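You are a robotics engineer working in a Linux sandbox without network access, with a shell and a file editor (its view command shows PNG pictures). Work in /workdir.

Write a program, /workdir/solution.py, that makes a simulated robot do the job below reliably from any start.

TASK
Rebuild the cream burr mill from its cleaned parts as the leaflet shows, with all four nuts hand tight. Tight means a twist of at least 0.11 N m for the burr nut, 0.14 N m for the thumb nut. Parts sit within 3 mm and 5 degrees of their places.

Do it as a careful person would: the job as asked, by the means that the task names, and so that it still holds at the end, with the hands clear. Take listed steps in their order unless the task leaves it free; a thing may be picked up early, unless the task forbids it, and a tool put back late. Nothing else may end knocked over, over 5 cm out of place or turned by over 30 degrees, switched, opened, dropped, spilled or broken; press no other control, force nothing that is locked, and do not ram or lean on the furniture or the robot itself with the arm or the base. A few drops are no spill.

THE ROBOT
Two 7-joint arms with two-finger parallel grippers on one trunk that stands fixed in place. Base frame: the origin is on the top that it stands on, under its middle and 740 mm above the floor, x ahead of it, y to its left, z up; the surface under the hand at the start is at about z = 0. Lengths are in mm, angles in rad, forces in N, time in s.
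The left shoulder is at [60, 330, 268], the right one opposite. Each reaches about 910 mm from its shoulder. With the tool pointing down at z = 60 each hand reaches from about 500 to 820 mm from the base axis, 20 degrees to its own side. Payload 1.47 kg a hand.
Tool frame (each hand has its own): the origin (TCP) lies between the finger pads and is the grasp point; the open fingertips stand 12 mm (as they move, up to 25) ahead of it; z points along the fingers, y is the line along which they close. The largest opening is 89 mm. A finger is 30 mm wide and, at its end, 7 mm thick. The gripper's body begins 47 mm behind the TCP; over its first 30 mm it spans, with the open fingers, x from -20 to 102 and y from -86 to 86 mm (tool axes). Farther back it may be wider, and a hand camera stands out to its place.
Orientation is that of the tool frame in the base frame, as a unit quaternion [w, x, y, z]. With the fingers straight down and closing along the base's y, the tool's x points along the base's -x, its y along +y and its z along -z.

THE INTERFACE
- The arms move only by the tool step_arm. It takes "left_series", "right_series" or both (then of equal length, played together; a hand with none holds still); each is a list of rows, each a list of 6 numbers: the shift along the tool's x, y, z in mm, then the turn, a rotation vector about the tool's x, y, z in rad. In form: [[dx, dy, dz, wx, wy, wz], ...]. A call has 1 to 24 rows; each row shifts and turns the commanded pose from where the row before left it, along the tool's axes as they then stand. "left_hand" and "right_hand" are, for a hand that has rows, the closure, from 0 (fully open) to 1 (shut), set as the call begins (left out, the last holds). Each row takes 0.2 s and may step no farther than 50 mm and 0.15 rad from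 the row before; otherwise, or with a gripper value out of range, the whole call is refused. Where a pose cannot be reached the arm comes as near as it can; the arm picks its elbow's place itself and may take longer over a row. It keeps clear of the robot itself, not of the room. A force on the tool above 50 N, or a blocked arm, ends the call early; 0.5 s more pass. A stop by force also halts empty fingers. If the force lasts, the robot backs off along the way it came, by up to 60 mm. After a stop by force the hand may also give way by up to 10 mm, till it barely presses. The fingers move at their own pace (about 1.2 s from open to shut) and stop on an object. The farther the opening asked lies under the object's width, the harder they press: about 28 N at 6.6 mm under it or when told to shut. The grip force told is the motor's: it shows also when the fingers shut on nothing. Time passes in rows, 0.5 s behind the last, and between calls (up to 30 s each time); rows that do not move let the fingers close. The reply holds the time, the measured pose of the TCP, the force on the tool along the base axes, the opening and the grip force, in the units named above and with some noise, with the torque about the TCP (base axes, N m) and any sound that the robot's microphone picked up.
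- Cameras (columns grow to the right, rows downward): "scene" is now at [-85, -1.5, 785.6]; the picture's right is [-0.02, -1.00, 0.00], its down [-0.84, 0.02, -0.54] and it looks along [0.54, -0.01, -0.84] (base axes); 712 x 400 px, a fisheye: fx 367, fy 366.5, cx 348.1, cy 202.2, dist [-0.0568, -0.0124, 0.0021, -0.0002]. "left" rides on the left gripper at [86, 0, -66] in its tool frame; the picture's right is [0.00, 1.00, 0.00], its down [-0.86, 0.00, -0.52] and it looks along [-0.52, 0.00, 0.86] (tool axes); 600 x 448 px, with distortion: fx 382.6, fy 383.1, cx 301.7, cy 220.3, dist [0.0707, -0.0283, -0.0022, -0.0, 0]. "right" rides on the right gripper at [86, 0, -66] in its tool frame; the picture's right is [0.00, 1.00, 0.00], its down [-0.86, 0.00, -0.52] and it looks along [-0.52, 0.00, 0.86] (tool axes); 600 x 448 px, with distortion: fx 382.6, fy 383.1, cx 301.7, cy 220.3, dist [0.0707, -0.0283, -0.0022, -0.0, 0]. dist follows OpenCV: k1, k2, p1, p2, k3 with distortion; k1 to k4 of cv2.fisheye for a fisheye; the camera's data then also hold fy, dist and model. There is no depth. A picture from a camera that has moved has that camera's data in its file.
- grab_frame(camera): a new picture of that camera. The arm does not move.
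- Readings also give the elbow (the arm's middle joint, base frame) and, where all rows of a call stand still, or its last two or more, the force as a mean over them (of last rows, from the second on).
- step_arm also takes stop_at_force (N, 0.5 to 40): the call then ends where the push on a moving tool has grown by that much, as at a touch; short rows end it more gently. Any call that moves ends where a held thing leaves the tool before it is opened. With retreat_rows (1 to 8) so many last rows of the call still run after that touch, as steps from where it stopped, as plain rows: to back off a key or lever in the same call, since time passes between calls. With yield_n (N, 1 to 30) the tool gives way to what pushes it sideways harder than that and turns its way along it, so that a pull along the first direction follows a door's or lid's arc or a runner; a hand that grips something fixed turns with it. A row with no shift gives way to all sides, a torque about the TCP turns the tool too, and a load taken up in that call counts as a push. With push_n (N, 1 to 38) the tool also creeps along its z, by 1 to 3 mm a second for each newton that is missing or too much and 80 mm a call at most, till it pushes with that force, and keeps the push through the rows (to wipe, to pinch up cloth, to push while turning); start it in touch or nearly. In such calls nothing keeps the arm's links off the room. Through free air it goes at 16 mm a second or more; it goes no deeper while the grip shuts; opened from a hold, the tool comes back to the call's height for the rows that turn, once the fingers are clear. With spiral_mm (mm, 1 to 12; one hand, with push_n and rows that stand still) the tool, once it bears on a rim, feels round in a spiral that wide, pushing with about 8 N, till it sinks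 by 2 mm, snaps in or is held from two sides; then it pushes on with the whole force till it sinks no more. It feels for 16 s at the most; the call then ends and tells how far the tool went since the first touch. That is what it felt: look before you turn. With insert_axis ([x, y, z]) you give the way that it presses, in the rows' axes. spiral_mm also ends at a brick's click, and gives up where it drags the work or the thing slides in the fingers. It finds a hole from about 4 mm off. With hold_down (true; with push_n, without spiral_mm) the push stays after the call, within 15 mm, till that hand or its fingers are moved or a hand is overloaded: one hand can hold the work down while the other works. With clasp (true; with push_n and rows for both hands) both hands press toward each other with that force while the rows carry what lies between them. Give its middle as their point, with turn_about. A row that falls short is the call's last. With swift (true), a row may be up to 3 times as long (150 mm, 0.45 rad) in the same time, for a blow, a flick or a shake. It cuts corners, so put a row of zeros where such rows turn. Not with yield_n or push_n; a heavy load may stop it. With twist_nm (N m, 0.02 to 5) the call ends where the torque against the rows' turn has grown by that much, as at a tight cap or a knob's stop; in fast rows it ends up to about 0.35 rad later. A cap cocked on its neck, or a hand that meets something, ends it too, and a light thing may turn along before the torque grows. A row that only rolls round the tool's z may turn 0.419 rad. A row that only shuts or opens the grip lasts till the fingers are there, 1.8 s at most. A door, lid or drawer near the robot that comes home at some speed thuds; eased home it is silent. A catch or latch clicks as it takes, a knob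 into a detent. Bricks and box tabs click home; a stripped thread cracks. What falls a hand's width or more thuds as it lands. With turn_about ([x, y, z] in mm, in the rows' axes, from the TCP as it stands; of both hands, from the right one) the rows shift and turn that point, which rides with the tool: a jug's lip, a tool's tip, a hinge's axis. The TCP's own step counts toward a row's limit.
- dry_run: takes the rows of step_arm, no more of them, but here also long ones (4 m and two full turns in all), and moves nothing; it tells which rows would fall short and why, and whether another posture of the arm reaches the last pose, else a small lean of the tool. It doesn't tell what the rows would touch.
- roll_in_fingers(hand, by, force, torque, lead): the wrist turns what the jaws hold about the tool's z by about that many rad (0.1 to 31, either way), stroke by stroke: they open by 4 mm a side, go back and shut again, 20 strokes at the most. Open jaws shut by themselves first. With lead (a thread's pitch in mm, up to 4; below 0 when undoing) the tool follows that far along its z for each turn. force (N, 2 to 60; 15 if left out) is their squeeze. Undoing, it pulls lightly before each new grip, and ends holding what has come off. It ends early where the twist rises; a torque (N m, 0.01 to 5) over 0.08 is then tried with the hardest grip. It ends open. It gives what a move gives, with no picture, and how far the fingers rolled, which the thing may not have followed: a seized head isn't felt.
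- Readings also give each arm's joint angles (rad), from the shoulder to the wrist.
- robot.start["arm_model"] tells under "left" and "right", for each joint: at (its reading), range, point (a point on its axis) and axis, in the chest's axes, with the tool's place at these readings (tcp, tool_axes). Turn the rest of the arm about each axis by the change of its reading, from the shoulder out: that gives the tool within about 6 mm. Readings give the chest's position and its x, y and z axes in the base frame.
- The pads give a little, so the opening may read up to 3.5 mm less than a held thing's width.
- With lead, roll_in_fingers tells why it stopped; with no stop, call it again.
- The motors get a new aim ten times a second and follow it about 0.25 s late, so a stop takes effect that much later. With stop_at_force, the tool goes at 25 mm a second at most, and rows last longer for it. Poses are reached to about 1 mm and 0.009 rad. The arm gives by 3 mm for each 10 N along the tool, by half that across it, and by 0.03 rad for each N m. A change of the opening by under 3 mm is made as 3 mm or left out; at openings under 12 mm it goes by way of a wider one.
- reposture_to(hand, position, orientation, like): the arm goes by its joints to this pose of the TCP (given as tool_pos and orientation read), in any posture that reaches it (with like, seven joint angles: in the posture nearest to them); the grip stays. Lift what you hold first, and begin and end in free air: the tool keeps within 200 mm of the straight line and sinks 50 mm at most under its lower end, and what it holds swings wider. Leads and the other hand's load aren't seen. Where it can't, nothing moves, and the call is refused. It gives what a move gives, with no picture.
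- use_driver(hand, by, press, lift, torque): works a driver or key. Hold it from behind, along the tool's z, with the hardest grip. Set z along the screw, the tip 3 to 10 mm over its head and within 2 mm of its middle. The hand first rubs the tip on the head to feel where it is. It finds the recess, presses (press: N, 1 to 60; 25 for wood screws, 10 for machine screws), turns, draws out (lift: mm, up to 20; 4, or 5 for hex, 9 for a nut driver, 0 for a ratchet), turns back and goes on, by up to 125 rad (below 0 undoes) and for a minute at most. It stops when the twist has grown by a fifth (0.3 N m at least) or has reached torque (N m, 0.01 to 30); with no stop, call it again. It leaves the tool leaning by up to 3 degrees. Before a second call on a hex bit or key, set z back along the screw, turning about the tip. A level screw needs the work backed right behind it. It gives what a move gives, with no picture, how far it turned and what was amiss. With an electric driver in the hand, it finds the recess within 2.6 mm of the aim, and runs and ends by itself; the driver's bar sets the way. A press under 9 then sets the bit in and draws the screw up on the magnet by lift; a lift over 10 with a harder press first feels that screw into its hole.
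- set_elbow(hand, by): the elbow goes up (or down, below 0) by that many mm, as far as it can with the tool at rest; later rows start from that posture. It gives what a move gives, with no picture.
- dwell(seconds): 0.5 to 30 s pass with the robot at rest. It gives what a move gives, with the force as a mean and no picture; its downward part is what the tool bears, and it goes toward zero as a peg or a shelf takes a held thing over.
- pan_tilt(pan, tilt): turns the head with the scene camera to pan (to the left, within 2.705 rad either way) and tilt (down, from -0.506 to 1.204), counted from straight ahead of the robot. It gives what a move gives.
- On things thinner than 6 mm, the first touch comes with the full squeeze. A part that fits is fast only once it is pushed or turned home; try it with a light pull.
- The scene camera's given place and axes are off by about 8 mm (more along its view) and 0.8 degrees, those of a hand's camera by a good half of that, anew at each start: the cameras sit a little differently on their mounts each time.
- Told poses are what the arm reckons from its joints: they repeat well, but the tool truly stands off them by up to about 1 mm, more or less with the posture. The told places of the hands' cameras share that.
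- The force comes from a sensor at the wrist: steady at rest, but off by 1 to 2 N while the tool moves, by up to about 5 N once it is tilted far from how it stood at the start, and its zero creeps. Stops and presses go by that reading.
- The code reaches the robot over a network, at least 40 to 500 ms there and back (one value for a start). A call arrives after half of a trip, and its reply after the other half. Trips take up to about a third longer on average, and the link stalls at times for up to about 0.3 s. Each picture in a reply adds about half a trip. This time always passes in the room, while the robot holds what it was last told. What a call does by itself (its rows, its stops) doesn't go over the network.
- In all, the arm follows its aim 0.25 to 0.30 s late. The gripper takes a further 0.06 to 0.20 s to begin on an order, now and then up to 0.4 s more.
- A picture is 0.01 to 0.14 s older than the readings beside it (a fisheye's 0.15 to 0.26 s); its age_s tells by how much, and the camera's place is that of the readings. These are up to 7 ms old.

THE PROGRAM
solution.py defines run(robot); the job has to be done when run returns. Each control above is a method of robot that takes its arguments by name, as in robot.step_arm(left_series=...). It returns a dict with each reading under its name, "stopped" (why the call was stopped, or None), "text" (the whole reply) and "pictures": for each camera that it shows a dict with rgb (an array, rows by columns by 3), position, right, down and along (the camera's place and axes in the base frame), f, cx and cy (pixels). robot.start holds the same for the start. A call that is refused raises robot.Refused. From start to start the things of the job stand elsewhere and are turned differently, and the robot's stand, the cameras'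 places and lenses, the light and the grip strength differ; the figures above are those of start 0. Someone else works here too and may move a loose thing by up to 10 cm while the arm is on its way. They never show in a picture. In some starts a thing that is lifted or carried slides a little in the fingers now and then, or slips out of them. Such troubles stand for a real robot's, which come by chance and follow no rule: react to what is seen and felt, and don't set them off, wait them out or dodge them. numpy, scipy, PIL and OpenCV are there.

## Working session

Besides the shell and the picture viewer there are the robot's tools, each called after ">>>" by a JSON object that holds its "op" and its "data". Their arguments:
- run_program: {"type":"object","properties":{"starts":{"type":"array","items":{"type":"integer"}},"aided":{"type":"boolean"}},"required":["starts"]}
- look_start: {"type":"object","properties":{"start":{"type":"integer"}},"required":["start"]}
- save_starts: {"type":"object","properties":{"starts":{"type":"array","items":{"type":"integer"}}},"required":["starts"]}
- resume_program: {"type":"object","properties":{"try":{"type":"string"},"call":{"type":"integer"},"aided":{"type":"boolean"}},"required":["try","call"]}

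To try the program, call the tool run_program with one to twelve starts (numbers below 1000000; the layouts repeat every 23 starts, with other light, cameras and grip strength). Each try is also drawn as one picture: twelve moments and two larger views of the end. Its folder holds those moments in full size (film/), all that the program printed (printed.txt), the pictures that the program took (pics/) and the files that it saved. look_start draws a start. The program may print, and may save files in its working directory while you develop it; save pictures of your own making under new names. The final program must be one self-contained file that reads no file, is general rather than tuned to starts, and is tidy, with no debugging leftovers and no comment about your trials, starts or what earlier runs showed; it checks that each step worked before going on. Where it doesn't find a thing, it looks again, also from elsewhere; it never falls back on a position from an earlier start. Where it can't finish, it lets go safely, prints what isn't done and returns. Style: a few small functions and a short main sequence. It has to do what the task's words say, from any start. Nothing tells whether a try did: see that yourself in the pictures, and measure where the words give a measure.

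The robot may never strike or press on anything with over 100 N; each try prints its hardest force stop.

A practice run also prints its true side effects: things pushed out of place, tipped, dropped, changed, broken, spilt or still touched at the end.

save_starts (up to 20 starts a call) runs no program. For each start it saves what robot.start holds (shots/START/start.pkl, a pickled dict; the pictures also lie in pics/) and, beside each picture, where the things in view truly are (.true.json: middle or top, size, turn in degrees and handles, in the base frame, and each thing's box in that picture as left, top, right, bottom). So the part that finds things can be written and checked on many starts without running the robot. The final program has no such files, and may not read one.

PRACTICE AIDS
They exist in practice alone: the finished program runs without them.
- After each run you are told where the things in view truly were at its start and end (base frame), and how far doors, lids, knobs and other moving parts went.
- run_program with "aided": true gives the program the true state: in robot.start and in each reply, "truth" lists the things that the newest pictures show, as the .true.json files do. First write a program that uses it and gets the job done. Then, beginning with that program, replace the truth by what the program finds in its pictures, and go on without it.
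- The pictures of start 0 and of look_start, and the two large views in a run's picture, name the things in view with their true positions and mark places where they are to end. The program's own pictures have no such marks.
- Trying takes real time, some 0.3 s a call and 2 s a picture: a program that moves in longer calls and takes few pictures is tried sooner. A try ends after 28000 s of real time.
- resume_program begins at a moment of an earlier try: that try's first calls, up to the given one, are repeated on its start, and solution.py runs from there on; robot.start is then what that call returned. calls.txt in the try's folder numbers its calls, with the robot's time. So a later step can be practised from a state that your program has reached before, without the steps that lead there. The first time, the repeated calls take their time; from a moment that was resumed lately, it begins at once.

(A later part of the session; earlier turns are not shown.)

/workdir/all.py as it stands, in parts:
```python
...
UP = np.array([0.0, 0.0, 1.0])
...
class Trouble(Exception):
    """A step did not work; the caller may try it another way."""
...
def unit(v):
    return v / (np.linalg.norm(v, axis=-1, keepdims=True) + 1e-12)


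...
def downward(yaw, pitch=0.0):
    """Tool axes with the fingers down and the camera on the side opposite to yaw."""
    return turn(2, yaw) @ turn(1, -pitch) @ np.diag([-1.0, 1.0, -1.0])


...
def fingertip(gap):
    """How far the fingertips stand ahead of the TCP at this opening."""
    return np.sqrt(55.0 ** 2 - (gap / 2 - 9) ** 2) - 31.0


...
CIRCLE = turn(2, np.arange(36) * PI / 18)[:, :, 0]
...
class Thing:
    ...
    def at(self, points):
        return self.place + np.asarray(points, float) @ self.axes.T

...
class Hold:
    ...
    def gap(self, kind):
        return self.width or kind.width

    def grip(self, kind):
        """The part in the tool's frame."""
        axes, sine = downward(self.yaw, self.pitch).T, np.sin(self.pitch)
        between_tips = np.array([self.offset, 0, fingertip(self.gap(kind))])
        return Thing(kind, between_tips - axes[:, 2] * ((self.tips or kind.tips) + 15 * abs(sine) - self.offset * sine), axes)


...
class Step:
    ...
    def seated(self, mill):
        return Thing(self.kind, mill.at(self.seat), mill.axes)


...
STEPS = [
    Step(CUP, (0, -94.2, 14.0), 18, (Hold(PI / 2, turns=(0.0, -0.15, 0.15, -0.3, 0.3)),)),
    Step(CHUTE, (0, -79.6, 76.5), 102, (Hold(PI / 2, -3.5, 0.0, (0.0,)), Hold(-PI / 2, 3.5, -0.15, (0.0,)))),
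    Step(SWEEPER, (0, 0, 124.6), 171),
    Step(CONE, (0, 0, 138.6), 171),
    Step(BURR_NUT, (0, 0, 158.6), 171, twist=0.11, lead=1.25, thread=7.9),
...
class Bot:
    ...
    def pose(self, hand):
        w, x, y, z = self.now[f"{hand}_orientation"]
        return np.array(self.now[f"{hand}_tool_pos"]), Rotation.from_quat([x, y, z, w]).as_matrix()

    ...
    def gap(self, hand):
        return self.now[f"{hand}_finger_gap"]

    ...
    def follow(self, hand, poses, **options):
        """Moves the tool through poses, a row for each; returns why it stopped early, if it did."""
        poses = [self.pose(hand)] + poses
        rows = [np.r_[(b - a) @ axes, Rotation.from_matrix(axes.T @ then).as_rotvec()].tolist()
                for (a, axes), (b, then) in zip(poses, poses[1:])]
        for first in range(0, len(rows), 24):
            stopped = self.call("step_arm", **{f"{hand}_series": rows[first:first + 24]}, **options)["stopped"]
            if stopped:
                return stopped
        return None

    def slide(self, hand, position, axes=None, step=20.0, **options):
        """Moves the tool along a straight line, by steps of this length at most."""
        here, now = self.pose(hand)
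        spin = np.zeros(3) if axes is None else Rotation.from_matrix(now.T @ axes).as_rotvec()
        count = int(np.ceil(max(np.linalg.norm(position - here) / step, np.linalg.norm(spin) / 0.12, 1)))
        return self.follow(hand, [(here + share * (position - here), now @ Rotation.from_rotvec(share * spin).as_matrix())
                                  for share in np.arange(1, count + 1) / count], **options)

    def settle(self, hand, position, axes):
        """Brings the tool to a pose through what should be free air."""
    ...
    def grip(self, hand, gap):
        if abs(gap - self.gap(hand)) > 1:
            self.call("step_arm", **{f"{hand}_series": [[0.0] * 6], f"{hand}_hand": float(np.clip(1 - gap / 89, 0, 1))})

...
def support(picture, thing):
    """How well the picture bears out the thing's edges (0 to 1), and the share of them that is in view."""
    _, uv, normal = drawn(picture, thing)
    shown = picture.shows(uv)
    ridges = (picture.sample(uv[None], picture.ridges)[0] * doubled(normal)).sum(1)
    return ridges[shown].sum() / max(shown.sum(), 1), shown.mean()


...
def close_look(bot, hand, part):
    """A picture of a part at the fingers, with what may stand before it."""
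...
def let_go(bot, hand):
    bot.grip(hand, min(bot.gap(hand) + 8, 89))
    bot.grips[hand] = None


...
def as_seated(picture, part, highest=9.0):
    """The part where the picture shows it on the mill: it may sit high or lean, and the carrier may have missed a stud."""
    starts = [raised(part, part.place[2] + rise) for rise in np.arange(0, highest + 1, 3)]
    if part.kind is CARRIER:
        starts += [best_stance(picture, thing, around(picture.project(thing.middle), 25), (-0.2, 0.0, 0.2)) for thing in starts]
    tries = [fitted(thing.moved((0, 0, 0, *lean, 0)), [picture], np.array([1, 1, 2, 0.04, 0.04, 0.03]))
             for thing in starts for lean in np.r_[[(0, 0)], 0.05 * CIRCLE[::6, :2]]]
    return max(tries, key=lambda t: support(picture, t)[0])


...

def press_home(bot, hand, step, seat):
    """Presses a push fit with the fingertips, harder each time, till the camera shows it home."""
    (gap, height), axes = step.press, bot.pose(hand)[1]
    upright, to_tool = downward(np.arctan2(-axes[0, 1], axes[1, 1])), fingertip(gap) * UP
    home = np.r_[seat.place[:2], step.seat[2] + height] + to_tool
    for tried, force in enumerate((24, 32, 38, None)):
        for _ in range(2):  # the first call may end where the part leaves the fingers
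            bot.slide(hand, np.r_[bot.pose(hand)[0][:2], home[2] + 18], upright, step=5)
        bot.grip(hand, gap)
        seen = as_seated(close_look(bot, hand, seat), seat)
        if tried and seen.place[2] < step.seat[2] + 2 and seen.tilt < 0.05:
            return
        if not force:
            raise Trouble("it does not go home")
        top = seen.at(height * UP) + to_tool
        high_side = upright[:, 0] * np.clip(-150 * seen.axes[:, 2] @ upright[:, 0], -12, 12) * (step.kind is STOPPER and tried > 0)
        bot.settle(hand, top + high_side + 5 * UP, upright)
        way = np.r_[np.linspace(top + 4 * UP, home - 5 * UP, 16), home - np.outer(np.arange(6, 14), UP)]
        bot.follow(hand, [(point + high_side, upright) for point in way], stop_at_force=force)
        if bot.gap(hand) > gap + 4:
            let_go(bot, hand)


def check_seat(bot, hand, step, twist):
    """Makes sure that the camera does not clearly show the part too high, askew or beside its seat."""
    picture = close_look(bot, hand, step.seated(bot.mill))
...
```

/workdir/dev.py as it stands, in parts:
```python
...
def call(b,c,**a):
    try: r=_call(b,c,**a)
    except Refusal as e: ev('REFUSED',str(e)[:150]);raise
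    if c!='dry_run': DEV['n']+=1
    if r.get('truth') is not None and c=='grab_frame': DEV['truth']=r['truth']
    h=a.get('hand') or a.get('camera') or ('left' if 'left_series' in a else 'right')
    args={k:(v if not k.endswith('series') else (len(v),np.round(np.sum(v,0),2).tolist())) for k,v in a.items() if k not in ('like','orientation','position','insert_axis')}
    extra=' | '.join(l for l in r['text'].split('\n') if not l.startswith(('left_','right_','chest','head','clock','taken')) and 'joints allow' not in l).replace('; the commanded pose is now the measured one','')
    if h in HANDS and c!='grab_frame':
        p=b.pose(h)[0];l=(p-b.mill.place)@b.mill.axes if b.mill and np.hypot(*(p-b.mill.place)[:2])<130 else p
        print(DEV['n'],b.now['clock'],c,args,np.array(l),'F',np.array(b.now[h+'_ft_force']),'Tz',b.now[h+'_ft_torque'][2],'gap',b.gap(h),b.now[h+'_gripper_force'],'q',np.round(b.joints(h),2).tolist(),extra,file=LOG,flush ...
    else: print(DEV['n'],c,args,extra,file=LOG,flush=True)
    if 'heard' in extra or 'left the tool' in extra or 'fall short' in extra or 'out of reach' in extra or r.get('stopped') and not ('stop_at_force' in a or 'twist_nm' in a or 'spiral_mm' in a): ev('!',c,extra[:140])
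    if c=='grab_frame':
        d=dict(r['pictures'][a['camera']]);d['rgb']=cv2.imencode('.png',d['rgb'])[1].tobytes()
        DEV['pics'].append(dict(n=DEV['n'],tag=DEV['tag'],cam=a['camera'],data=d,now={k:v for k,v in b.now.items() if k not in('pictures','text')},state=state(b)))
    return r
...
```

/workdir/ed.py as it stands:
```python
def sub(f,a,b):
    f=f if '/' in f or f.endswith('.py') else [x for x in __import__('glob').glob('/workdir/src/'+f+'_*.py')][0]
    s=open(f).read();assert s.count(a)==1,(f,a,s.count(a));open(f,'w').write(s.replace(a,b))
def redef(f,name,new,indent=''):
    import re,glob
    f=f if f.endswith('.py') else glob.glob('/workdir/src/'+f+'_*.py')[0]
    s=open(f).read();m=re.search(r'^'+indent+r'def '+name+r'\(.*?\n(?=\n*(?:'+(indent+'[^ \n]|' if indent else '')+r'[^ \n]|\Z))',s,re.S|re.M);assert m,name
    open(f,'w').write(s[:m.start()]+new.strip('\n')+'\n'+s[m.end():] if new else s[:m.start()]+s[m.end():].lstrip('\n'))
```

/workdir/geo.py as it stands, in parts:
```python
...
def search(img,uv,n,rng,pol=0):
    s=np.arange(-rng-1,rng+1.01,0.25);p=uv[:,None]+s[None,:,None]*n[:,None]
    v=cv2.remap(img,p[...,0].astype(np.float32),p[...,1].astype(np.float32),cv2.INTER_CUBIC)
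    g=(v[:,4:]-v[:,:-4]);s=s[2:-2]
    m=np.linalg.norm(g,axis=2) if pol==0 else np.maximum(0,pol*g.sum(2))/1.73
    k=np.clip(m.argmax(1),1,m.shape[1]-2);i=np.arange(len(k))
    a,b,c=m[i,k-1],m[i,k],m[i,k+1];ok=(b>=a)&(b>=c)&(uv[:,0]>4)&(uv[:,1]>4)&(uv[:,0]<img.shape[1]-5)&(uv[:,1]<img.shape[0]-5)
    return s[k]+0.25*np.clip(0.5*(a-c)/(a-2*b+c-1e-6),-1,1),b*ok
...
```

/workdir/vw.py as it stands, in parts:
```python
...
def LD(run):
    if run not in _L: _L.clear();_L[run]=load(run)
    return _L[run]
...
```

View /workdir/v/a.png

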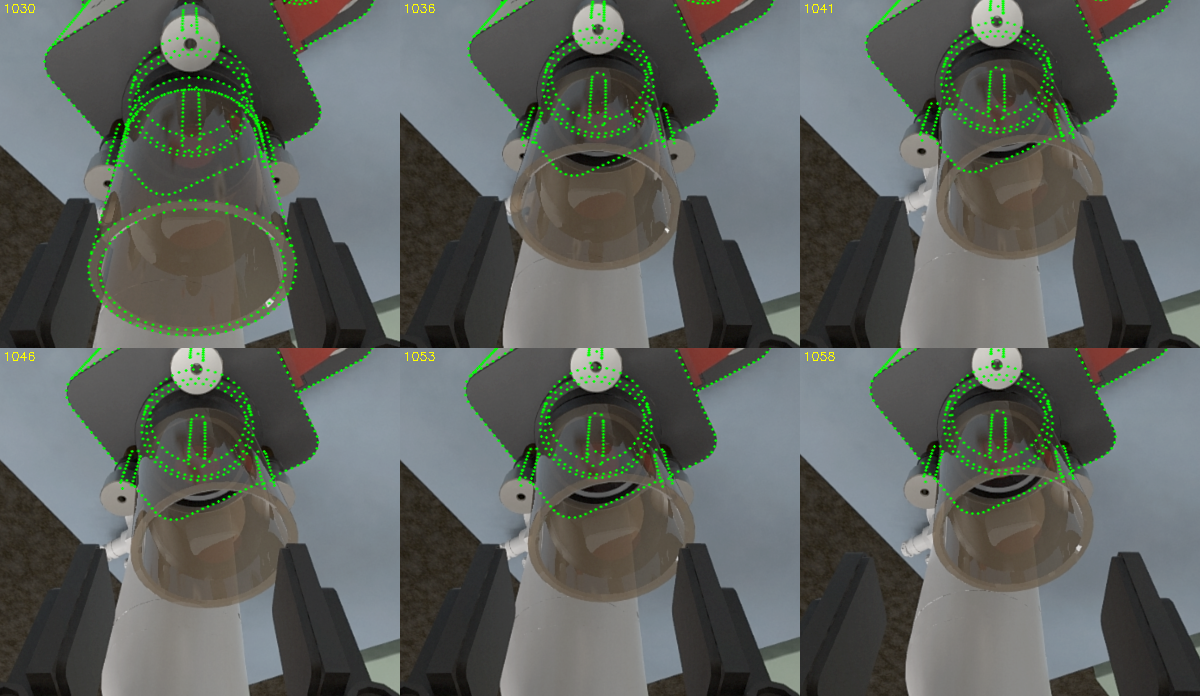

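```bash
cd /workdir && cat > q60.py <<'E'
import glob,re,sys
for d in sorted(glob.glob('runs/04[0-5]_*')):
    ev=open(d+'/ev.txt').read().split('\n')
    a=[int(l.split()[0]) for l in ev if 'STEP %s '%sys.argv[1] in l];b=[int(l.split()[0]) for l in ev if 'STEP %d '%(int(sys.argv[1])+1) in l]
    if not a: continue
    a=a[0];b=b[0] if b else 99999
    out=[]
    for l in open(d+'/log.txt'):
        n=int(l.split()[0])
        if a<=n<b and re.search(r"stop_at_force': (24|32|38)",l):
            m=re.search(r"\} \[([^]]*)\] F \[([^]]*)\].*gap (\S+) (\S+)",l)
            out.append('p[%s] F%s g%s%s'%(' '.join(m[1].split()),m[2].split()[-1],m[3],' T' if 'stopped' in l else ''))
    print(d[5:],' | '.join(out))
E
python3 q60.py 13
```

```text
040_start1 p[-0.8 0.9 250.3] F0.1 g46.0 T
040_start13 p[-1.6 0.8 250.3] F4. g47.2 T
040_start16 p[-0.2 2.2 249.1] F20.1 g48.8 | p[-0.1 1.3 248.5] F22.1 g50.3
040_start17 p[2.2 2.5 249.4] F21.4 g49.2
040_start18 p[-0.1 0.5 250.3] F0.9 g52.1 T
040_start19 p[-0. -2.1 249.6] F3. g51.2 T
040_start20 p[-0.8 1. 251.] F2.4 g51.2 T
040_start21 p[0.2 -0.2 249.5] F21.1 g50.4
041_start10 
041_start12 
041_start14 
041_start2 
041_start3 
041_start6 
042_start10 p[1.7 1.9 248.4] F21.3 g49.3
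042_start11 p[-1.9 1.2 250.6] F5. g44.0 T
042_start14 p[-0.1 1.1 249.5] F1.5 g51.5 T
042_start15 p[0.9 2.7 249.7] F6.5 g50.4 T
042_start3 p[0.8 3. 250.7] F3.1 g47.9 T
042_start4 p[-1.5 2.3 249.5] F22. g49.9
042_start5 p[-0.8 -0.4 246.7] F15.9 g58.3
042_start6 p[-0.2 1.2 250.2] F-0.5 g58.4 T
042_start7 p[-0.5 1.5 249.5] F1. g50.7 T
043_start23 p[1.2 1.8 250.5] F5.6 g48.1 T
043_start24 p[-0.1 1.5 250.5] F1.9 g47.6 T
043_start25 p[-0.7 1.9 250.7] F3.3 g46.8 T
043_start3 p[0.3 1. 249.] F4.4 g53.6 T
043_start35 p[0.6 0.4 250.1] F3.9 g47.2 T
043_start36 p[-0.4 -1. 249.7] F2.4 g47.3 T
043_start38 p[0.1 0.8 250.5] F-0.5 g59.6 T
043_start39 p[-0.9 -1.2 250.6] F3.5 g47.2 T
043_start8 p[0.6 1.4 249.4] F19.9 g48.6
043_start9 p[2. -0. 249.8] F18.3 g50.0
045_start17 p[3.4 4.1 248.8] F20.4 g49.9
045_start18 p[1.6 -1.3 250.2] F3.9 g47.3 T
045_start20 p[0.5 1. 247.6] F20.3 g50.9
045_start22 p[-0.5 1.2 238.7] F3.3 g54.5 | p[-2.3 -4.9 246.8] F14.9 g53.9 | p[-3.6 -4.3 245.3] F12.8 g56.8
045_start27 p[0. 1.5 250.6] F0.3 g48.0 T
045_start28 p[-2. 1.9 249.] F18.2 g48.8
045_start29 p[-0.8 2.6 249.6] F2.1 g50.8 T
045_start33 p[1.5 0.3 250.2] F3.4 g47.7 T
045_start34 p[-1.6 1.2 250.4] F3.7 g47.3 T
045_start37 p[1.4 -0.4 249.5] F1.8 g53.3 T
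045_start7 p[-0. 2.4 250.6] F1.1 g47.6 T
045_start9 p[2.2 0.9 251.4] F21.2 g43.5
```

```bash
cd /workdir; grep -n "FINGER" src/*.py | head; sed -n 60,100p src/c_parts.py | cut -c1-200
```

```text
src/g_match.py:5:FINGER_OUTLINE = np.array([  # straight pieces of an open finger's outline as its camera sees it, in the tool frame
src/g_match.py:36:    points = np.linspace(FINGER_OUTLINE[:, 0], FINGER_OUTLINE[:, 1], 8).reshape(-1, 3)
src/k_hand.py:3:IN_FINGERS = np.array([0.7, 0.7, 1.0, 0.02, 0.02, 0.03])
src/k_hand.py:115:    slid = [fitted(part.moved(np.r_[x * across - drop * UP, 0, 0, 0]), [picture], IN_FINGERS) for drop in drops for x in (-3, 0, 3)]
src/k_hand.py:116:    tipped = [fitted(part.moved(np.r_[np.cross(pads, pin), pin] * angle), [picture], IN_FINGERS, (2.5, 1.5, 1.5))
src/k_hand.py:123:    best, unmoved = max(slid + tipped, key=likelihood), fitted(part, [picture], 0.15 * IN_FINGERS, (1.5, 1.5))
src/k_hand.py:126:    spun = [fitted(part.turned(angle), [picture], IN_FINGERS) for angle in np.arange(-6, 7) * 0.05 if part.kind is CARRIER]


@dataclass(frozen=True, eq=False)
class Kind:
    """A part's shape, and where the fingers take it: how far apart, and with their tips how high over its foot."""
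    name: str
    radius: float
    height: float
    prisms: list
    colour: tuple = ()  # its blueness, greenness and brightness against the table's
    width: float = 0.0
    tips: float = 0.0
    alike: int = 24  # the number of its turns that are as good as each other
    fallen: "Thing" = None  # for a part on its side: the part itself, in this kind's frame

    @property
    def proper(self):
        return self.fallen.kind if self.fallen else self


STUD_ANGLES = np.radians([90, 210, 330])
STUDS = [(44 * np.cos(a), 44 * np.sin(a)) for a in STUD_ANGLES]
MILL = Kind("mill", 62, 171, [
    slab(61.9, -130.3, 63.9, 0, 12.4, 16.7), slab(55.9, -55.9, 57.9, 12.4, 124.6, 14.2),
    Prism(30.3, 124.6, 140.3, 27.7), Prism(4, 124.6, 171), *(Prism(3, 124.6, 158, 0, [at]) for at in STUDS),
    Prism(31, 12.4, 17.8, 28.5, [(0, -94.2)])], width=60.6, tips=129, alike=1)
LEAFLET = Kind("leaflet", 210, 265, [Prism(0, -210, 210, 0, [(-96, 0), (97, 0), (57, 265)], LYING)], alike=1)
CUP = Kind("dosing cup", 27, 52, [Prism(27, 0, 52, (0, 24.1))], (-0.22, 0, 0.08), 54, 40)
CHUTE = Kind("chute", 27, 34, [
    slab(16, 19.2, 23.2, 0, 34),
    Prism(0, -11, 11, 0, [(-22.8, 0), (-4, 0), (19.2, 10), (19.2, 32), (1.2, 28), (-22.8, 12)], LYING)],
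    (-0.96, -0.36, -0.47), 22, 12, alike=1)
SWEEPER = Kind("sweeper wheel", 24.5, 14, [Prism(24.5, 0, 2.8), Prism(8.9, 2.8, 14, 4.2)], (-0.26, 0, 0.19), 17.5, 8.5)
CONE = Kind("cone burr", 16, 20, [Prism((16.2, 10.3), 0, 20, 4.3)], (-0.09, 0, -0.32), 32, 1.8)
BURR_NUT = Kind("burr nut", 10.5, 17, [Prism(10.5, 0, 14.3, (4.2, 0)), Prism((10.5, 9.1), 14.3, 17)], (-0.83, -0.31, -0.43), 20.7, 6)
SPACER = Kind("spacer", 7, 16, [Prism(6.8, 0, 16, 4.2)], (-0.62, 0.11, -0.3), 13, 5)
CARRIER = Kind("burr carrier", 53, 16, [
    Prism(33.7, 0, 5.7, 20), Prism(29, 5.7, 16, 24.6), *(Prism(9.2, 0, 5.7, 3.5, [at]) for at in STUDS)],
    (-0.09, 0, -0.62), 58, 7.5, alike=3)
THUMB_NUT = Kind("thumb nut", 11, 25, [Prism(7.8, 0, 13.5, 2), Prism(10.8, 13.5, 25, 2)], (-0.18, 0, 0.1), 22, 17)
RING_BURR = Kind("ring burr", 24.5, 22, [Prism(24.4, 0, 22, (17.5, 21))], (-0.05, 0, -0.39), 49, 14.5)
```

```bash
cd /workdir && python3 q60.py 14 | cut -c1-200; grep -h "press=" /tmp/src_042/c_parts.py; ls runs | head -60 | tr '\n' ' '
```

```text
040_start1 p[-0.2 0.8 259.8] F2.1 g30.4 T
040_start13 p[-1.4 1.1 259.9] F2.7 g30.0 T
040_start16 p[-1.4 0.1 259.3] F-0.2 g29.9 T
040_start17 p[1.6 2.1 260.2] F0.6 g24.8 T
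040_start18 p[1.1 -0.6 260.3] F1.6 g29.5 T
040_start19 p[-1.3 -1.5 259.9] F1. g30.0 T
040_start20 p[-0.6 1.5 261.1] F-0.8 g29.4 T
040_start21 p[1.3 0.3 260.] F0.7 g32.8 T
041_start12 
041_start13 
041_start17 
041_start2 
041_start7 
042_start10 p[0.7 3.6 257.6] F21.1 g33.2
042_start11 p[-1.8 2.3 259.4] F19.8 g30.8
042_start14 p[0.9 1.8 259.6] F0. g38.1 T
042_start15 p[1.6 3.6 259.9] F3.1 g25.9 T
042_start3 
042_start4 p[-1.2 1.6 260.4] F1.7 g25.5 T
042_start5 p[-1.5 -0.3 259.9] F2.5 g28.4 T
042_start6 p[0.6 1.1 258.3] F17.4 g32.4
042_start7 
043_start23 p[2.6 1.1 260.8] F0. g27.8 T
043_start24 p[-0.8 1.9 260.4] F1.5 g24.4 T
043_start25 p[-3. 2.1 261.6] F2.6 g26.1 T
043_start3 p[0.6 1.4 259.9] F2.8 g29.9 T
043_start35 p[-2.1 0.4 263.5] F20.9 g32.8 | p[-0.7 1.1 264.4] F23.7 g26.9 | p[-0.9 2. 264.1] F23.1 g28.9 | p[-3.4 3. 264.8] F22.8 g25.0 | p[-2.9 2.1 264.4] F21.9 g28.9 | p[-3.9 0.6 264.3] F21.9 g30.4 
043_start36 p[-1. 0.5 259.3] F3.6 g26.1 T
043_start38 p[2.5 -0.8 258.6] F18.5 g31.6
043_start39 p[0.2 0.1 260.5] F1.5 g26.0 T
043_start8 p[0.9 0.2 259.7] F1.6 g30.4 T
043_start9 p[2.2 -0.8 260.8] F18.9 g25.2
044_start35 p[-2.9 2. 264.6] F22. g23.8 | p[-11.7 11.2 264.] F20.5 g30.4 | p[-8.7 7.7 259.6] F19.2 g30.0
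045_start17 p[1.1 4.9 260.] F1. g31.2 T
045_start18 p[2.8 -1.1 260.] F2.8 g30.0 T
045_start20 p[-0.5 2.5 266.5] F1.1 g31.4 T | p[7.7 7.5 260.9] F22.9 g25.6
045_start27 p[-0.1 3.1 260.2] F1.7 g25.5 T
045_start28 p[0.2 -1.9 260.1] F1.4 g25.7 T
045_start29 p[-0.4 6. 260.] F19.5 g25.6
045_start33 p[1.9 1.1 260.1] F2.8 g30.3 T
045_start34 p[-0.5 1.5 260.] F0.5 g29.9 T
045_start37 p[0.2 -2.3 260.3] F2.2 g25.5 T
045_start7 p[0.5 2. 259.9] F4.2 g25.5 T
045_start9 p[2.2 1.8 259.9] F18.7 g31.2
    Step(TUBE, (0, 0, 156.6), 176, guide=RING_BURR, press=(51, 70)),
    Step(STOPPER, (0, 0, 218.6), 227, guide=TUBE, press=(30, 16))]
002_start1 004_start6 005_start2 006_start2 007_start2 008_start2 009_start14 010_start0 010_start1 010_start10 010_start11 010_start2 010_start3 010_start4 010_start5 010_start6 010_start7 010_start8 010_start9 011_start0 011_start5 012_start0 012_start1 012_start10 012_start11 012_start2 012_start3 012_start4 012_start6 012_start7 012_start8 012_start9 013_start1 014_start12 014_start13 014_start14 014_start15 014_start16 014_start17 014_start18 014_start19 014_start20 014_start21 014_start22 015_start2 016_start2 017_start2 017_start25 017_start48 018_start2 018_start25 019_start3 020_start3 021_start3 022_start3 023_start3 024_start2 025_start2 026_start2 027_start2 
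```

```bash
cd /workdir && ls -d runs/03[4-9]*; for r in runs/034* runs/037*; do echo $r; grep -h "push_n\|stop_at_force': \(2[0-9]\|3[0-9]\|40\)" $r/log.txt | sed "s/q \[[^]]*\]//; s/step_arm//; s/_series'//; s/'//g" | cut -c1-190 | tail -12; done
```

```text
runs/034_start2
runs/035_start2
runs/036_start2
runs/037_start2
runs/038_start0
runs/038_start1
runs/038_start10
runs/038_start11
runs/038_start12
runs/038_start3
runs/038_start4
runs/038_start5
runs/038_start6
runs/038_start7
runs/038_start8
runs/038_start9
runs/039_start14
runs/039_start21
runs/039_start7
runs/034_start2
runs/037_start2
947 1784.8  {right: (24, [-1.84, 0.11, 27.73, -0.0, -0.0, 0.0]), stop_at_force: 24} [ -0.6  -0.4 250.6] F [-1.5 -0.2  2.9] Tz 0.05 gap 47.6 0.4  stopped in row 22 (right hand): the force on 
952 1795.6  {right: (24, [-0.84, 0.65, 21.33, 0.0, -0.01, -0.0]), stop_at_force: 36} [ -1.3   0.6 246.3] F [-6.5 -2.  22.9] Tz -0.02 gap 58.5 9.5  
995 1865.4  {right: (24, [-0.17, -0.37, 24.63, -0.01, -0.0, 0.0]), stop_at_force: 24} [  0.   -0.9 259.7] F [-1.9  0.   2.8] Tz 0.03 gap 31.6 1.4  stopped in row 22 (right hand): the force o
```

```bash
cd /workdir && for r in runs/045*; do echo $r $(grep TRUTH $r/ev.txt | python3 -c "
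import sys,ast
l=sys.stdin.read();t=ast.literal_eval(l[l.index('['):])
print(' '.join('%s:%d%s'%(n[:3]+n[-2:],z[0],'/t%d'%k if k else '') for n,z,k in t if n!='leaflet'))"); done; grep -h "screwed" runs/045*/ev.txt | awk '{printf "%s/%s/%s ",$3,$5,$7} END{print ""}'
```

```text
runs/045_start17 burll:0 dosup:14 chute:74/t2 sweel:125 conrr:139 burer:141 spaer:125 spaer:125 spaer:125 beabe:157 beaer:219 burut:159 thuut:146 thuut:146 thuut:146
runs/045_start18 burll:0 dosup:14 chute:74/t2 sweel:125 conrr:139 burer:141 spaer:125 spaer:125 spaer:125 beabe:157 beaer:219 burut:159 thuut:146 thuut:146
runs/045_start20 burll:0 dosup:14 chute:74/t2 sweel:125 conrr:139 burer:141 rinrr:146 spaer:125 spaer:125 spaer:125 beabe:157 beaer:219 burut:159 thuut:146 thuut:146 thuut:146
runs/045_start22 burll:0 dosup:14 chute:74/t2 burer:141 rinrr:146 spaer:125 spaer:125 beabe:156/t6 thuut:146 thuut:146
runs/045_start27 burll:0 dosup:14 chute:74/t2 sweel:125 conrr:139 burer:141 spaer:125 spaer:125 spaer:125 beabe:157 beaer:219 burut:159 thuut:146 thuut:146 thuut:146
runs/045_start28 burll:0 dosup:14 chute:74/t2 sweel:125 conrr:139 burer:141 rinrr:146 spaer:125 spaer:125 spaer:125 beabe:157 beaer:219 burut:159 thuut:146 thuut:146 thuut:146
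runs/045_start29 burll:0 dosup:14 chute:74/t2 sweel:125 conrr:139 burer:141 rinrr:146 spaer:125 spaer:125 spaer:125 beabe:157 beaer:219 burut:159 thuut:146 thuut:146
runs/045_start33 burll:0 dosup:14 chute:74/t2 sweel:125 conrr:139 burer:141 rinrr:146 spaer:125 spaer:125 spaer:125 beabe:157 beaer:219 burut:159 thuut:146 thuut:146 thuut:146
runs/045_start34 burll:0 dosup:14 chute:74/t2 sweel:125 conrr:139 burer:141 spaer:125 spaer:125 beabe:157 beaer:219 burut:159 thuut:146 thuut:146 thuut:146
runs/045_start37 burll:0 dosup:14 chute:74/t2 sweel:125 conrr:139 burer:141 spaer:125 spaer:125 spaer:125 beabe:157 beaer:219 burut:159 thuut:146 thuut:146 thuut:146
runs/045_start7 burll:0 dosup:14 chute:74/t2 sweel:125 conrr:139 burer:141 spaer:125 spaer:125 beabe:157 beaer:219 burut:159 thuut:146 thuut:146 thuut:146
runs/045_start9 burll:0 dosup:14 chute:74/t2 conrr:139 burer:141 rinrr:146 spaer:125 spaer:125 spaer:125 beabe:157 beaer:219 burut:159 thuut:146 thuut:146
53/7.5/-0.09 35/3.2/-0.08 38/3.3/-0.06 38/3.3/-0.03 53/7.5/-0.12 35/3.2/-0.03 39/3.3/-0.04 35/3.2/-0.1 53/7.5/-0.18 39/3.3/-0.12 35/3.2/-0.15 39/3.3/-0.09 50/7.5/-0.12 59/3.2/-0.08 38/3.2/-0.03 43/3.5/-0.03 53/7.5/-0.05 38/3.3/-0.04 35/3.3/-0.03 35/3.2/-0.04 53/7.6/-0.05 39/3.3/-0.04 38/3.3/-0.06 35/3.2/0.02 53/7.5/-0.06 38/3.3/-0.01 38/3.3/-0.01 39/3.3/-0.04 53/7.5/-0.13 39/3.3/0.0 35/3.2/0.02 35/3.2/0.05 53/7.5/-0.09 39/3.3/-0.03 45/3.4/-0.03 42/3.4/-0.02 53/7.5/-0.11 35/3.2/-0.06 38/3.4/-0.03 35/3.3/-0.11 50/7.5/-0.12 35/3.2/0.01 45/3.4/-0.04 38/3.3/-0.04 53/7.5/-0.11 35/3.2/-0.04 35/3.2/-0.05 38/3.3/-0.06 
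```

```bash
cd /workdir && cat res.py; cat exp.py | head -30; cat src/f_bot.py
```

```text
# usage: res.py runs/NNN_startS CALL [exp.py]  -> builds solution that resumes from the state saved at that call (step start or a picture)
import sys,pickle,subprocess
S=pickle.load(open(sys.argv[1]+'/states.pkl','rb'));n=int(sys.argv[2])
s=S[n] if n in S else [r for r in pickle.load(open(sys.argv[1]+'/pics.pkl','rb')) if r['n']<=n][-1]['state']
s=dict(s,n=n);open('/tmp/data.py','w').write(f'RESUME={s!r}\n')
subprocess.run(['./build.sh','dev.py','/tmp/data.py']+sys.argv[3:])

# ---- experiment: tip parts out of the hand, then recover them
def _run(robot):
    global fit,missing,survey
    bot=Bot(robot);bot.room=Room(look_round(bot));pictures=photograph(bot,table_cells(bot.room))
    for hand in HANDS: calibrate(bot,hand,pictures)
    survey(bot,pictures);del pictures
    rng=np.random.default_rng(int(abs(bot.mill.place[0])*10))
    fit=lambda b,reach,step: put_aside(b,reach.hand)
    order=[CHUTE,CONE,THUMB_NUT,SPACER,BURR_NUT,CHUTE,TUBE,THUMB_NUT,CUP,STOPPER,RING_BURR]
    k0=int(rng.integers(len(order)))
    survey=lambda b,p: look_for_parts(b,p)
    for kind in order[k0:]+order[:k0]:
        if time.time()-DEV['t0']>1700: break
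        step=next(s for s in STEPS if s.kind is kind)
        same=[p for p in bot.loose if p.kind.name==kind.name and not p.kind.fallen]
        if not same: continue
        part=max(same,key=lambda p:min(np.linalg.norm((p.place-s)[:2]) for s in SHOULDER.values()))
        for p in bot.loose: p.kind=kind if p is part else replace(p.kind,fallen=None)
        for p in bot.loose:
            if p is not part and p.kind.name!=kind.name: p.kind=replace(p.kind)
        missing=lambda b,kind=kind: Counter([kind])-Counter(t.kind.proper for t in b.loose+list(filter(None,b.grips.values())))
        ev('DROP',kind.name);bot.upset=set()
        try:
            holds=[h for h in leaning_holds(kind) if h.pitch==0.3 and rng.random()<.7] or [h for h in leaning_holds(kind) if h.pitch==0]
            reach=best_of(table_reaches(bot,part,holds) or table_reaches(bot,part,leaning_holds(kind)));hand=reach.hand
            take(bot,part,reach)
            held,axes=bot.grips[hand],downward(0.0,-0.95).T;up=axes[:,2]
            lowest=min((held.at(pr.corners)@up).min() for pr in kind.prisms)
            bot.grips[hand]=Thing(kind,held.middle+(lowest-held.middle@up)*up,axes)
# ---------------------------------------------------------------- the robot

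FAR = np.array([1e3, 0.0, 0.0])


class Bot:
    """The robot's controls, its newest readings and what is known of the things round it."""

    def __init__(self, robot):
        self.robot, self.now, self.rng = robot, dict(robot.start), np.random.default_rng(0)
        self.mount = {hand: np.zeros(6) for hand in HANDS}
        self.grips = dict.fromkeys(HANDS)  # what each hand holds, in its tool frame
        self.shunned = {hand: [] for hand in HANDS}  # postures from which a hand did not get to its work
        self.room = self.leaflet = self.mill = None
        self.last_seen = None  # where the part in work last stood on the table
        self.upset = set()  # the kinds of parts that may have fallen over
        self.at_seat = False  # whether it may have been left on the mill
        self.loose, self.done = [], []  # the parts on the table, and the steps whose parts are on the mill

    @property
    def mounted(self):
        return [step.seated(self.mill) for step in self.done]

    @property
    def things(self):
        return [thing for thing in (self.leaflet, self.mill) if thing] + self.mounted + self.loose

    def held(self, hand):
        (position, axes), grip = self.pose(hand), self.grips[hand]
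        return Thing(grip.kind, position + axes @ grip.place, axes @ grip.axes)

    def holds(self, hand, thing):
        """Notes that the hand has this thing where it now stands."""
        position, axes = self.pose(hand)
        self.grips[hand] = Thing(thing.kind, (thing.place - position) @ axes, axes.T @ thing.axes)

    def call(self, control, **arguments):
        try:
            reply = getattr(self.robot, control)(**arguments)
        except self.robot.Refused as refusal:
            raise Refusal(f"{control} was refused: {refusal}") from None
        if control != "dry_run":
            self.now.update(reply)
        return reply

    def look(self, camera):
        data = self.call("grab_frame", camera=camera)["pictures"][camera]
        if camera not in HANDS:
            return Picture(data, np.zeros(6))
        robot = np.vstack([self.balls(camera, 6), self.balls(other_hand(camera)), FIXED])
        return HandPicture(data, self.mount[camera], camera, fingers(*self.pose(camera), self.gap(camera)), robot)

    def balls(self, hand, last_link=7, posture=None):
        links, points, radius = body(self.gap(hand))
        q = self.joints(hand) if posture is None else posture
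        return np.c_[place_balls(hand, q[None], links, points)[0], radius][links <= last_link]

    def pose(self, hand):
        w, x, y, z = self.now[f"{hand}_orientation"]
        return np.array(self.now[f"{hand}_tool_pos"]), Rotation.from_quat([x, y, z, w]).as_matrix()

    def joints(self, hand):
        return np.array(self.now[f"{hand}_joint angles"])

    def gap(self, hand):
        return self.now[f"{hand}_finger_gap"]

    def weight(self, hand):
        return -self.call("dwell", seconds=0.6)[f"{hand}_ft_force"][2]

    def follow(self, hand, poses, **options):
        """Moves the tool through poses, a row for each; returns why it stopped early, if it did."""
        poses = [self.pose(hand)] + poses
        rows = [np.r_[(b - a) @ axes, Rotation.from_matrix(axes.T @ then).as_rotvec()].tolist()
                for (a, axes), (b, then) in zip(poses, poses[1:])]
        for first in range(0, len(rows), 24):
            stopped = self.call("step_arm", **{f"{hand}_series": rows[first:first + 24]}, **options)["stopped"]
            if stopped:
                return stopped
        return None

    def slide(self, hand, position, axes=None, step=20.0, **options):
        """Moves the tool along a straight line, by steps of this length at most."""
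        here, now = self.pose(hand)
        spin = np.zeros(3) if axes is None else Rotation.from_matrix(now.T @ axes).as_rotvec()
        count = int(np.ceil(max(np.linalg.norm(position - here) / step, np.linalg.norm(spin) / 0.12, 1)))
        return self.follow(hand, [(here + share * (position - here), now @ Rotation.from_rotvec(share * spin).as_matrix())
                                  for share in np.arange(1, count + 1) / count], **options)

    def settle(self, hand, position, axes):
        """Brings the tool to a pose through what should be free air."""
        for _ in range(2):
            if self.slide(hand, position, axes, step=10, stop_at_force=6):
                raise Blocked("the hand met something")
            miss = np.linalg.norm(self.pose(hand)[0] - position)
            if miss < 0.9:
                return
        if miss > 2.5:
            raise Blocked("the hand does not get there")

    def grip(self, hand, gap):
        if abs(gap - self.gap(hand)) > 1:
            self.call("step_arm", **{f"{hand}_series": [[0.0] * 6], f"{hand}_hand": float(np.clip(1 - gap / 89, 0, 1))})

    def space(self, hand, gap=None, touching=(), work=None):
        """The room for one arm; its hand may come close to the things that it is to be touching.

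        With a point to work at, the other arm is taken to be parked for that.
        """
        other, grip = other_hand(hand), self.grips[hand]
        load = grip and [[*grip.middle, np.hypot(grip.kind.radius, grip.kind.height / 2)]]
        others = [thing for thing in self.things if all(apart(thing, t) > 1 for t in touching)]
        return Space(hand, self.gap(hand) if gap is None else gap, load, self.room,
                     self.balls(other, posture=None if work is None else self.rest(other, work)),
                     blocks_of(others), blocks_of(touching))

    def rest(self, hand, work):
        """A posture raised over the arm's base; with work close to that, one with its shoulder turned away."""
        to_middle, to_work = ((point - SHOULDER[hand]) * MIRROR[hand] for point in (self.room.middle, work))
        if np.hypot(*to_work[:2]) < 300:
            for angle in wrap(np.arctan2(to_work[1], to_work[0]) + np.array([1.3, 0.9, 1.7, 0.5, 2.1, 0.1, 2.5, -0.3])):
                q = np.r_[angle, REST[1:]]
                if abs(angle) < 2.2 and self.room.inside_walls(tool_pose(hand, q)[0]) > 110:
                    return q
        return np.r_[np.arctan2(to_middle[1], to_middle[0]), REST[1:]]

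    def reposture(self, hand, q):
        position, axes = tool_pose(hand, q)
        return self.call("reposture_to", hand=hand, position=position.tolist(), like=q.tolist(),
                         orientation=np.roll(Rotation.from_matrix(axes).as_quat(), 1).tolist())["stopped"]

    def glide(self, hand, goal):
        """Goes slowly to a posture near by; the robot keeps the tool's way but picks the elbow's itself."""
        start = self.joints(hand)
        (a, now), (b, then) = tool_pose(hand, start), tool_pose(hand, goal)
        count = int(max(np.linalg.norm(b - a) / 18, Rotation.from_matrix(now.T @ then).magnitude() / 0.1)) + 1
        return self.follow(hand, [tool_pose(hand, q) for q in np.linspace(start, goal, count + 1)[1:]])

    def stretch(self, hand, q):
        """One stretch of a way: briskly with an empty hand, slowly with a part in it."""
        carrying = self.grips[hand] is not None
        stopped = carrying and self.glide(hand, q)
        if not stopped and (not carrying or joint_distance(self.joints(hand), q) > 0.2):
            try:
                stopped = self.reposture(hand, q)
            except Refusal:
                stopped = self.glide(hand, q)
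        if stopped or joint_distance(self.joints(hand), q) > 0.9:
            raise Blocked(f"the arm did not keep to its way ({stopped})")

    def travel(self, hand, goal):
        """Takes the arm to a posture, in stretches so short that it keeps to the planned way; tells if there was one."""
        space, there = self.space(hand), self.balls(hand, posture=goal)
        if (ball_distance(there[:, :3], space.other_arm) < there[:, 3]).any():
            return False
        path = space.route(self.joints(hand), goal, self.rng, 25.0) or space.route(self.joints(hand), goal, self.rng, 12.0)
        for a, b in zip(path, path[1:]):
            for q in np.linspace(a, b, int(joint_distance(a, b) / (0.3 if self.grips[hand] else 0.7)) + 2)[1:]:
                self.stretch(hand, q)
        return bool(path)

    def park(self, hand, work=FAR):
        rest = self.rest(hand, work)
        return joint_distance(self.joints(hand), rest) < 0.25 or self.travel(hand, rest)

    def go(self, hand, goal, work=FAR):
        """Parks the other arm and takes this one to a posture; from beside the other's base this one moves first."""
        other = other_hand(hand)
        if np.hypot(*(self.pose(hand)[0] - SHOULDER[other])[:2]) < 300 and self.travel(hand, goal) and self.park(other, work):
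            return
        if not self.park(other, work):
            self.park(hand)
        if not (self.park(other, work) and self.travel(hand, goal)):
            raise Blocked("no free way for the arm")


def other_hand(hand):
    return HANDS[hand == "left"]


def best_posture(space, positions, axes, near, shunned, margin, extra, rolls):
    """Picks among ways through a few poses (options by poses), with these rolls at the last: cost, index, first posture."""
    options, poses = positions.shape[:2]
    q = postures(space.hand, positions, axes).reshape(options, poses, -1, 7).swapaxes(1, 2)
    stops = joint_room(q).min(-1)
    usable = ordinary(q).all(-1) & (np.nan_to_num(np.abs(np.diff(q, axis=2)), nan=9).max((2, 3), initial=0) < 0.9)
    for posture in shunned:
        usable &= np.linalg.norm((q[:, :, 0] - posture) * (1, 2, 0, 2, 0, 2, 0.5), axis=-1) > 0.45
    odd = np.abs(q[..., 2]).max(-1) + np.abs(q[..., 4]).max(-1)
    cost = odd + 0.25 * joint_distance(q[:, :, 0], near) + 2 * np.maximum(0.3 - stops, 0)
    cost += 3 * np.maximum(0.85 - q[..., 3], 0).max(-1) + np.reshape(extra, (-1, 1))
    order = np.argsort(np.where(usable, cost, np.inf), axis=None)[:usable.sum()]
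    best = (np.inf, None, None)
    for batch in np.split(order, np.arange(100, len(order), 100)):
        option, way = np.unravel_index(batch, cost.shape)
        if not len(batch) or cost[option[0], way[0]] > best[0]:
            break
        passed = np.vstack([*q[option, way].swapaxes(0, 1), *(rolled(space.hand, q[option, way, -1], a) for a in rolls)])
        clear = np.where(joint_room(passed) > 0.05, space.clearance(passed, hand_low=True), -1).reshape(-1, len(batch)).min(0)
        total = np.where(clear >= margin, cost[option, way] + 0.06 * np.maximum(margin + 22 - clear, 0), np.inf)
        k = np.argmin(total)
        if total[k] < best[0]:
            best = (total[k], option[k], q[option[k], way[k], 0])
    return best
```

```bash
cd /workdir && cp -r src /tmp/src_045 && cat > ed18.py <<'E'
from ed import *
redef('k','press_home','''def press_home(bot, hand, step, seat):
    """Presses a push fit with the fingertips till the camera shows it home; shut fingers right it if it is cocked."""
    (gap, height), axes = step.press, bot.pose(hand)[1]
    upright, home = downward(np.arctan2(-axes[0, 1], axes[1, 1])), step.seat[2] + height
    for tried, force in enumerate((24, 28, 32, 38, 38, None)):
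        for _ in range(2):  # the first call may end where the part leaves the fingers
            bot.slide(hand, np.r_[bot.pose(hand)[0][:2], home + 50], upright, step=5)
        bot.settle(hand, np.r_[seat.place[:2], home + 50], upright)
        bot.grip(hand, gap)
        seen = as_seated(close_look(bot, hand, seat), seat)
        if tried and seen.place[2] < step.seat[2] + 2 and seen.tilt < 0.05:
            return
        if not force:
            raise Trouble("it does not go home")
        cocked = tried and seen.tilt > 0.04
        aside, spread = (-29 * unit(seen.axes[:, 2] * (1, 1, 0)), 0) if cocked else (np.zeros(3), gap)
        top, end = seen.at(height * UP + aside @ seen.axes), np.r_[seat.place[:2], home] + aside
        bot.grip(hand, spread)
        bot.settle(hand, np.r_[top[:2], home + 50], upright)
        way = np.r_[np.linspace(top + 5 * UP, end - 5 * UP, 17), end - np.outer(np.arange(6, 14), UP)] + fingertip(spread) * UP
        bot.settle(hand, way[0], upright)
        bot.follow(hand, [(point, upright) for point in way[1:]], stop_at_force=force)
        if bot.gap(hand) > spread + 2.5:
            let_go(bot, hand)
''')
sub('k',"for thing in starts for lean in np.r_[[(0, 0)], 0.05 * CIRCLE[::6, :2]]]","for thing in starts for lean in np.r_[[(0, 0)], 0.05 * CIRCLE[::6, :2], 0.11 * CIRCLE[::3, :2]]]")
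E
python3 ed18.py && cat > q61.py <<'E'
from vw import *
import time
for run,ns in (('045_start22',(1036,1041,1046,1053)),):
    P=LD(run)
    for n in ns:
        b,p=at(P,n);seat=STEPS[13].seated(b.mill);b.look=lambda h:p
        t=time.time();s=as_seated(close_look(b,p.hand,seat),seat)
        print(n,np.round(s.place-seat.place,1),np.round(np.degrees(s.tilt),1),np.round(s.axes[:2,2],3),support(p,s),np.round(s.middle,1),time.time()-t)
E
python3 q61.py; cat vw.py | head -40
```

```text
1036 [ 0.2 -0.7  6.5] 0.3 [0. 0.] (np.float64(0.4695101279279475), np.float64(0.9601328903654485)) [ 153.6 -201.   198.1] 1.171257734298706
1041 [ 0.9 -1.4  3.5] 5.0 [ 0.  -0.1] (np.float64(0.3386500109166464), np.float64(0.9387755102040817)) [ 155.6 -204.6  195. ] 1.1585147380828857
1046 [-0.2 -1.3  3.7] 6.0 [ 0.1 -0.1] (np.float64(0.457446056267861), np.float64(0.9433333333333334)) [ 156.  -203.9  195.1] 1.1374754905700684
1053 [-0.2 -1.1  3.3] 5.7 [ 0.1 -0. ] (np.float64(0.4634669860324859), np.float64(0.9605263157894737)) [ 156.2 -203.3  194.8] 1.1364755630493164
from bench import *
def tr(r,kind,near=None):
    c=[x for x in r['now'].get('truth') or [] if x['name']==TN.get(kind.name,kind.name)]
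    if near is None: c=sorted(c,key=lambda x:-(x['tilt']>3))
    else: c=sorted(c,key=lambda x:np.linalg.norm((np.array(x['centre'])-near)[:2]))
    return c[0] if c else None
_L={}
def LD(run):
    if run not in _L: _L.clear();_L[run]=load(run)
    return _L[run]
def shots(run,a,b,kind,size=200,most=6,rad=None):
    out=[]
    for r in LD(run):
        if a<=r['n']<=b and r['cam'] in HANDS:
            t=tr(r,kind);bb,p=botat(r)
            if t and p.shows(p.project(np.array(t['centre'],float))) and len(out)<most:
                out.append(label(crop(p,[Thing(kind,np.array(t['centre'])-UP*kind.height/2)],size,dots=False,rad=rad),f"{run[9:]}:{r['n']} t{t['tilt']} z{t['centre'][2]:.0f}"))
    return out
```

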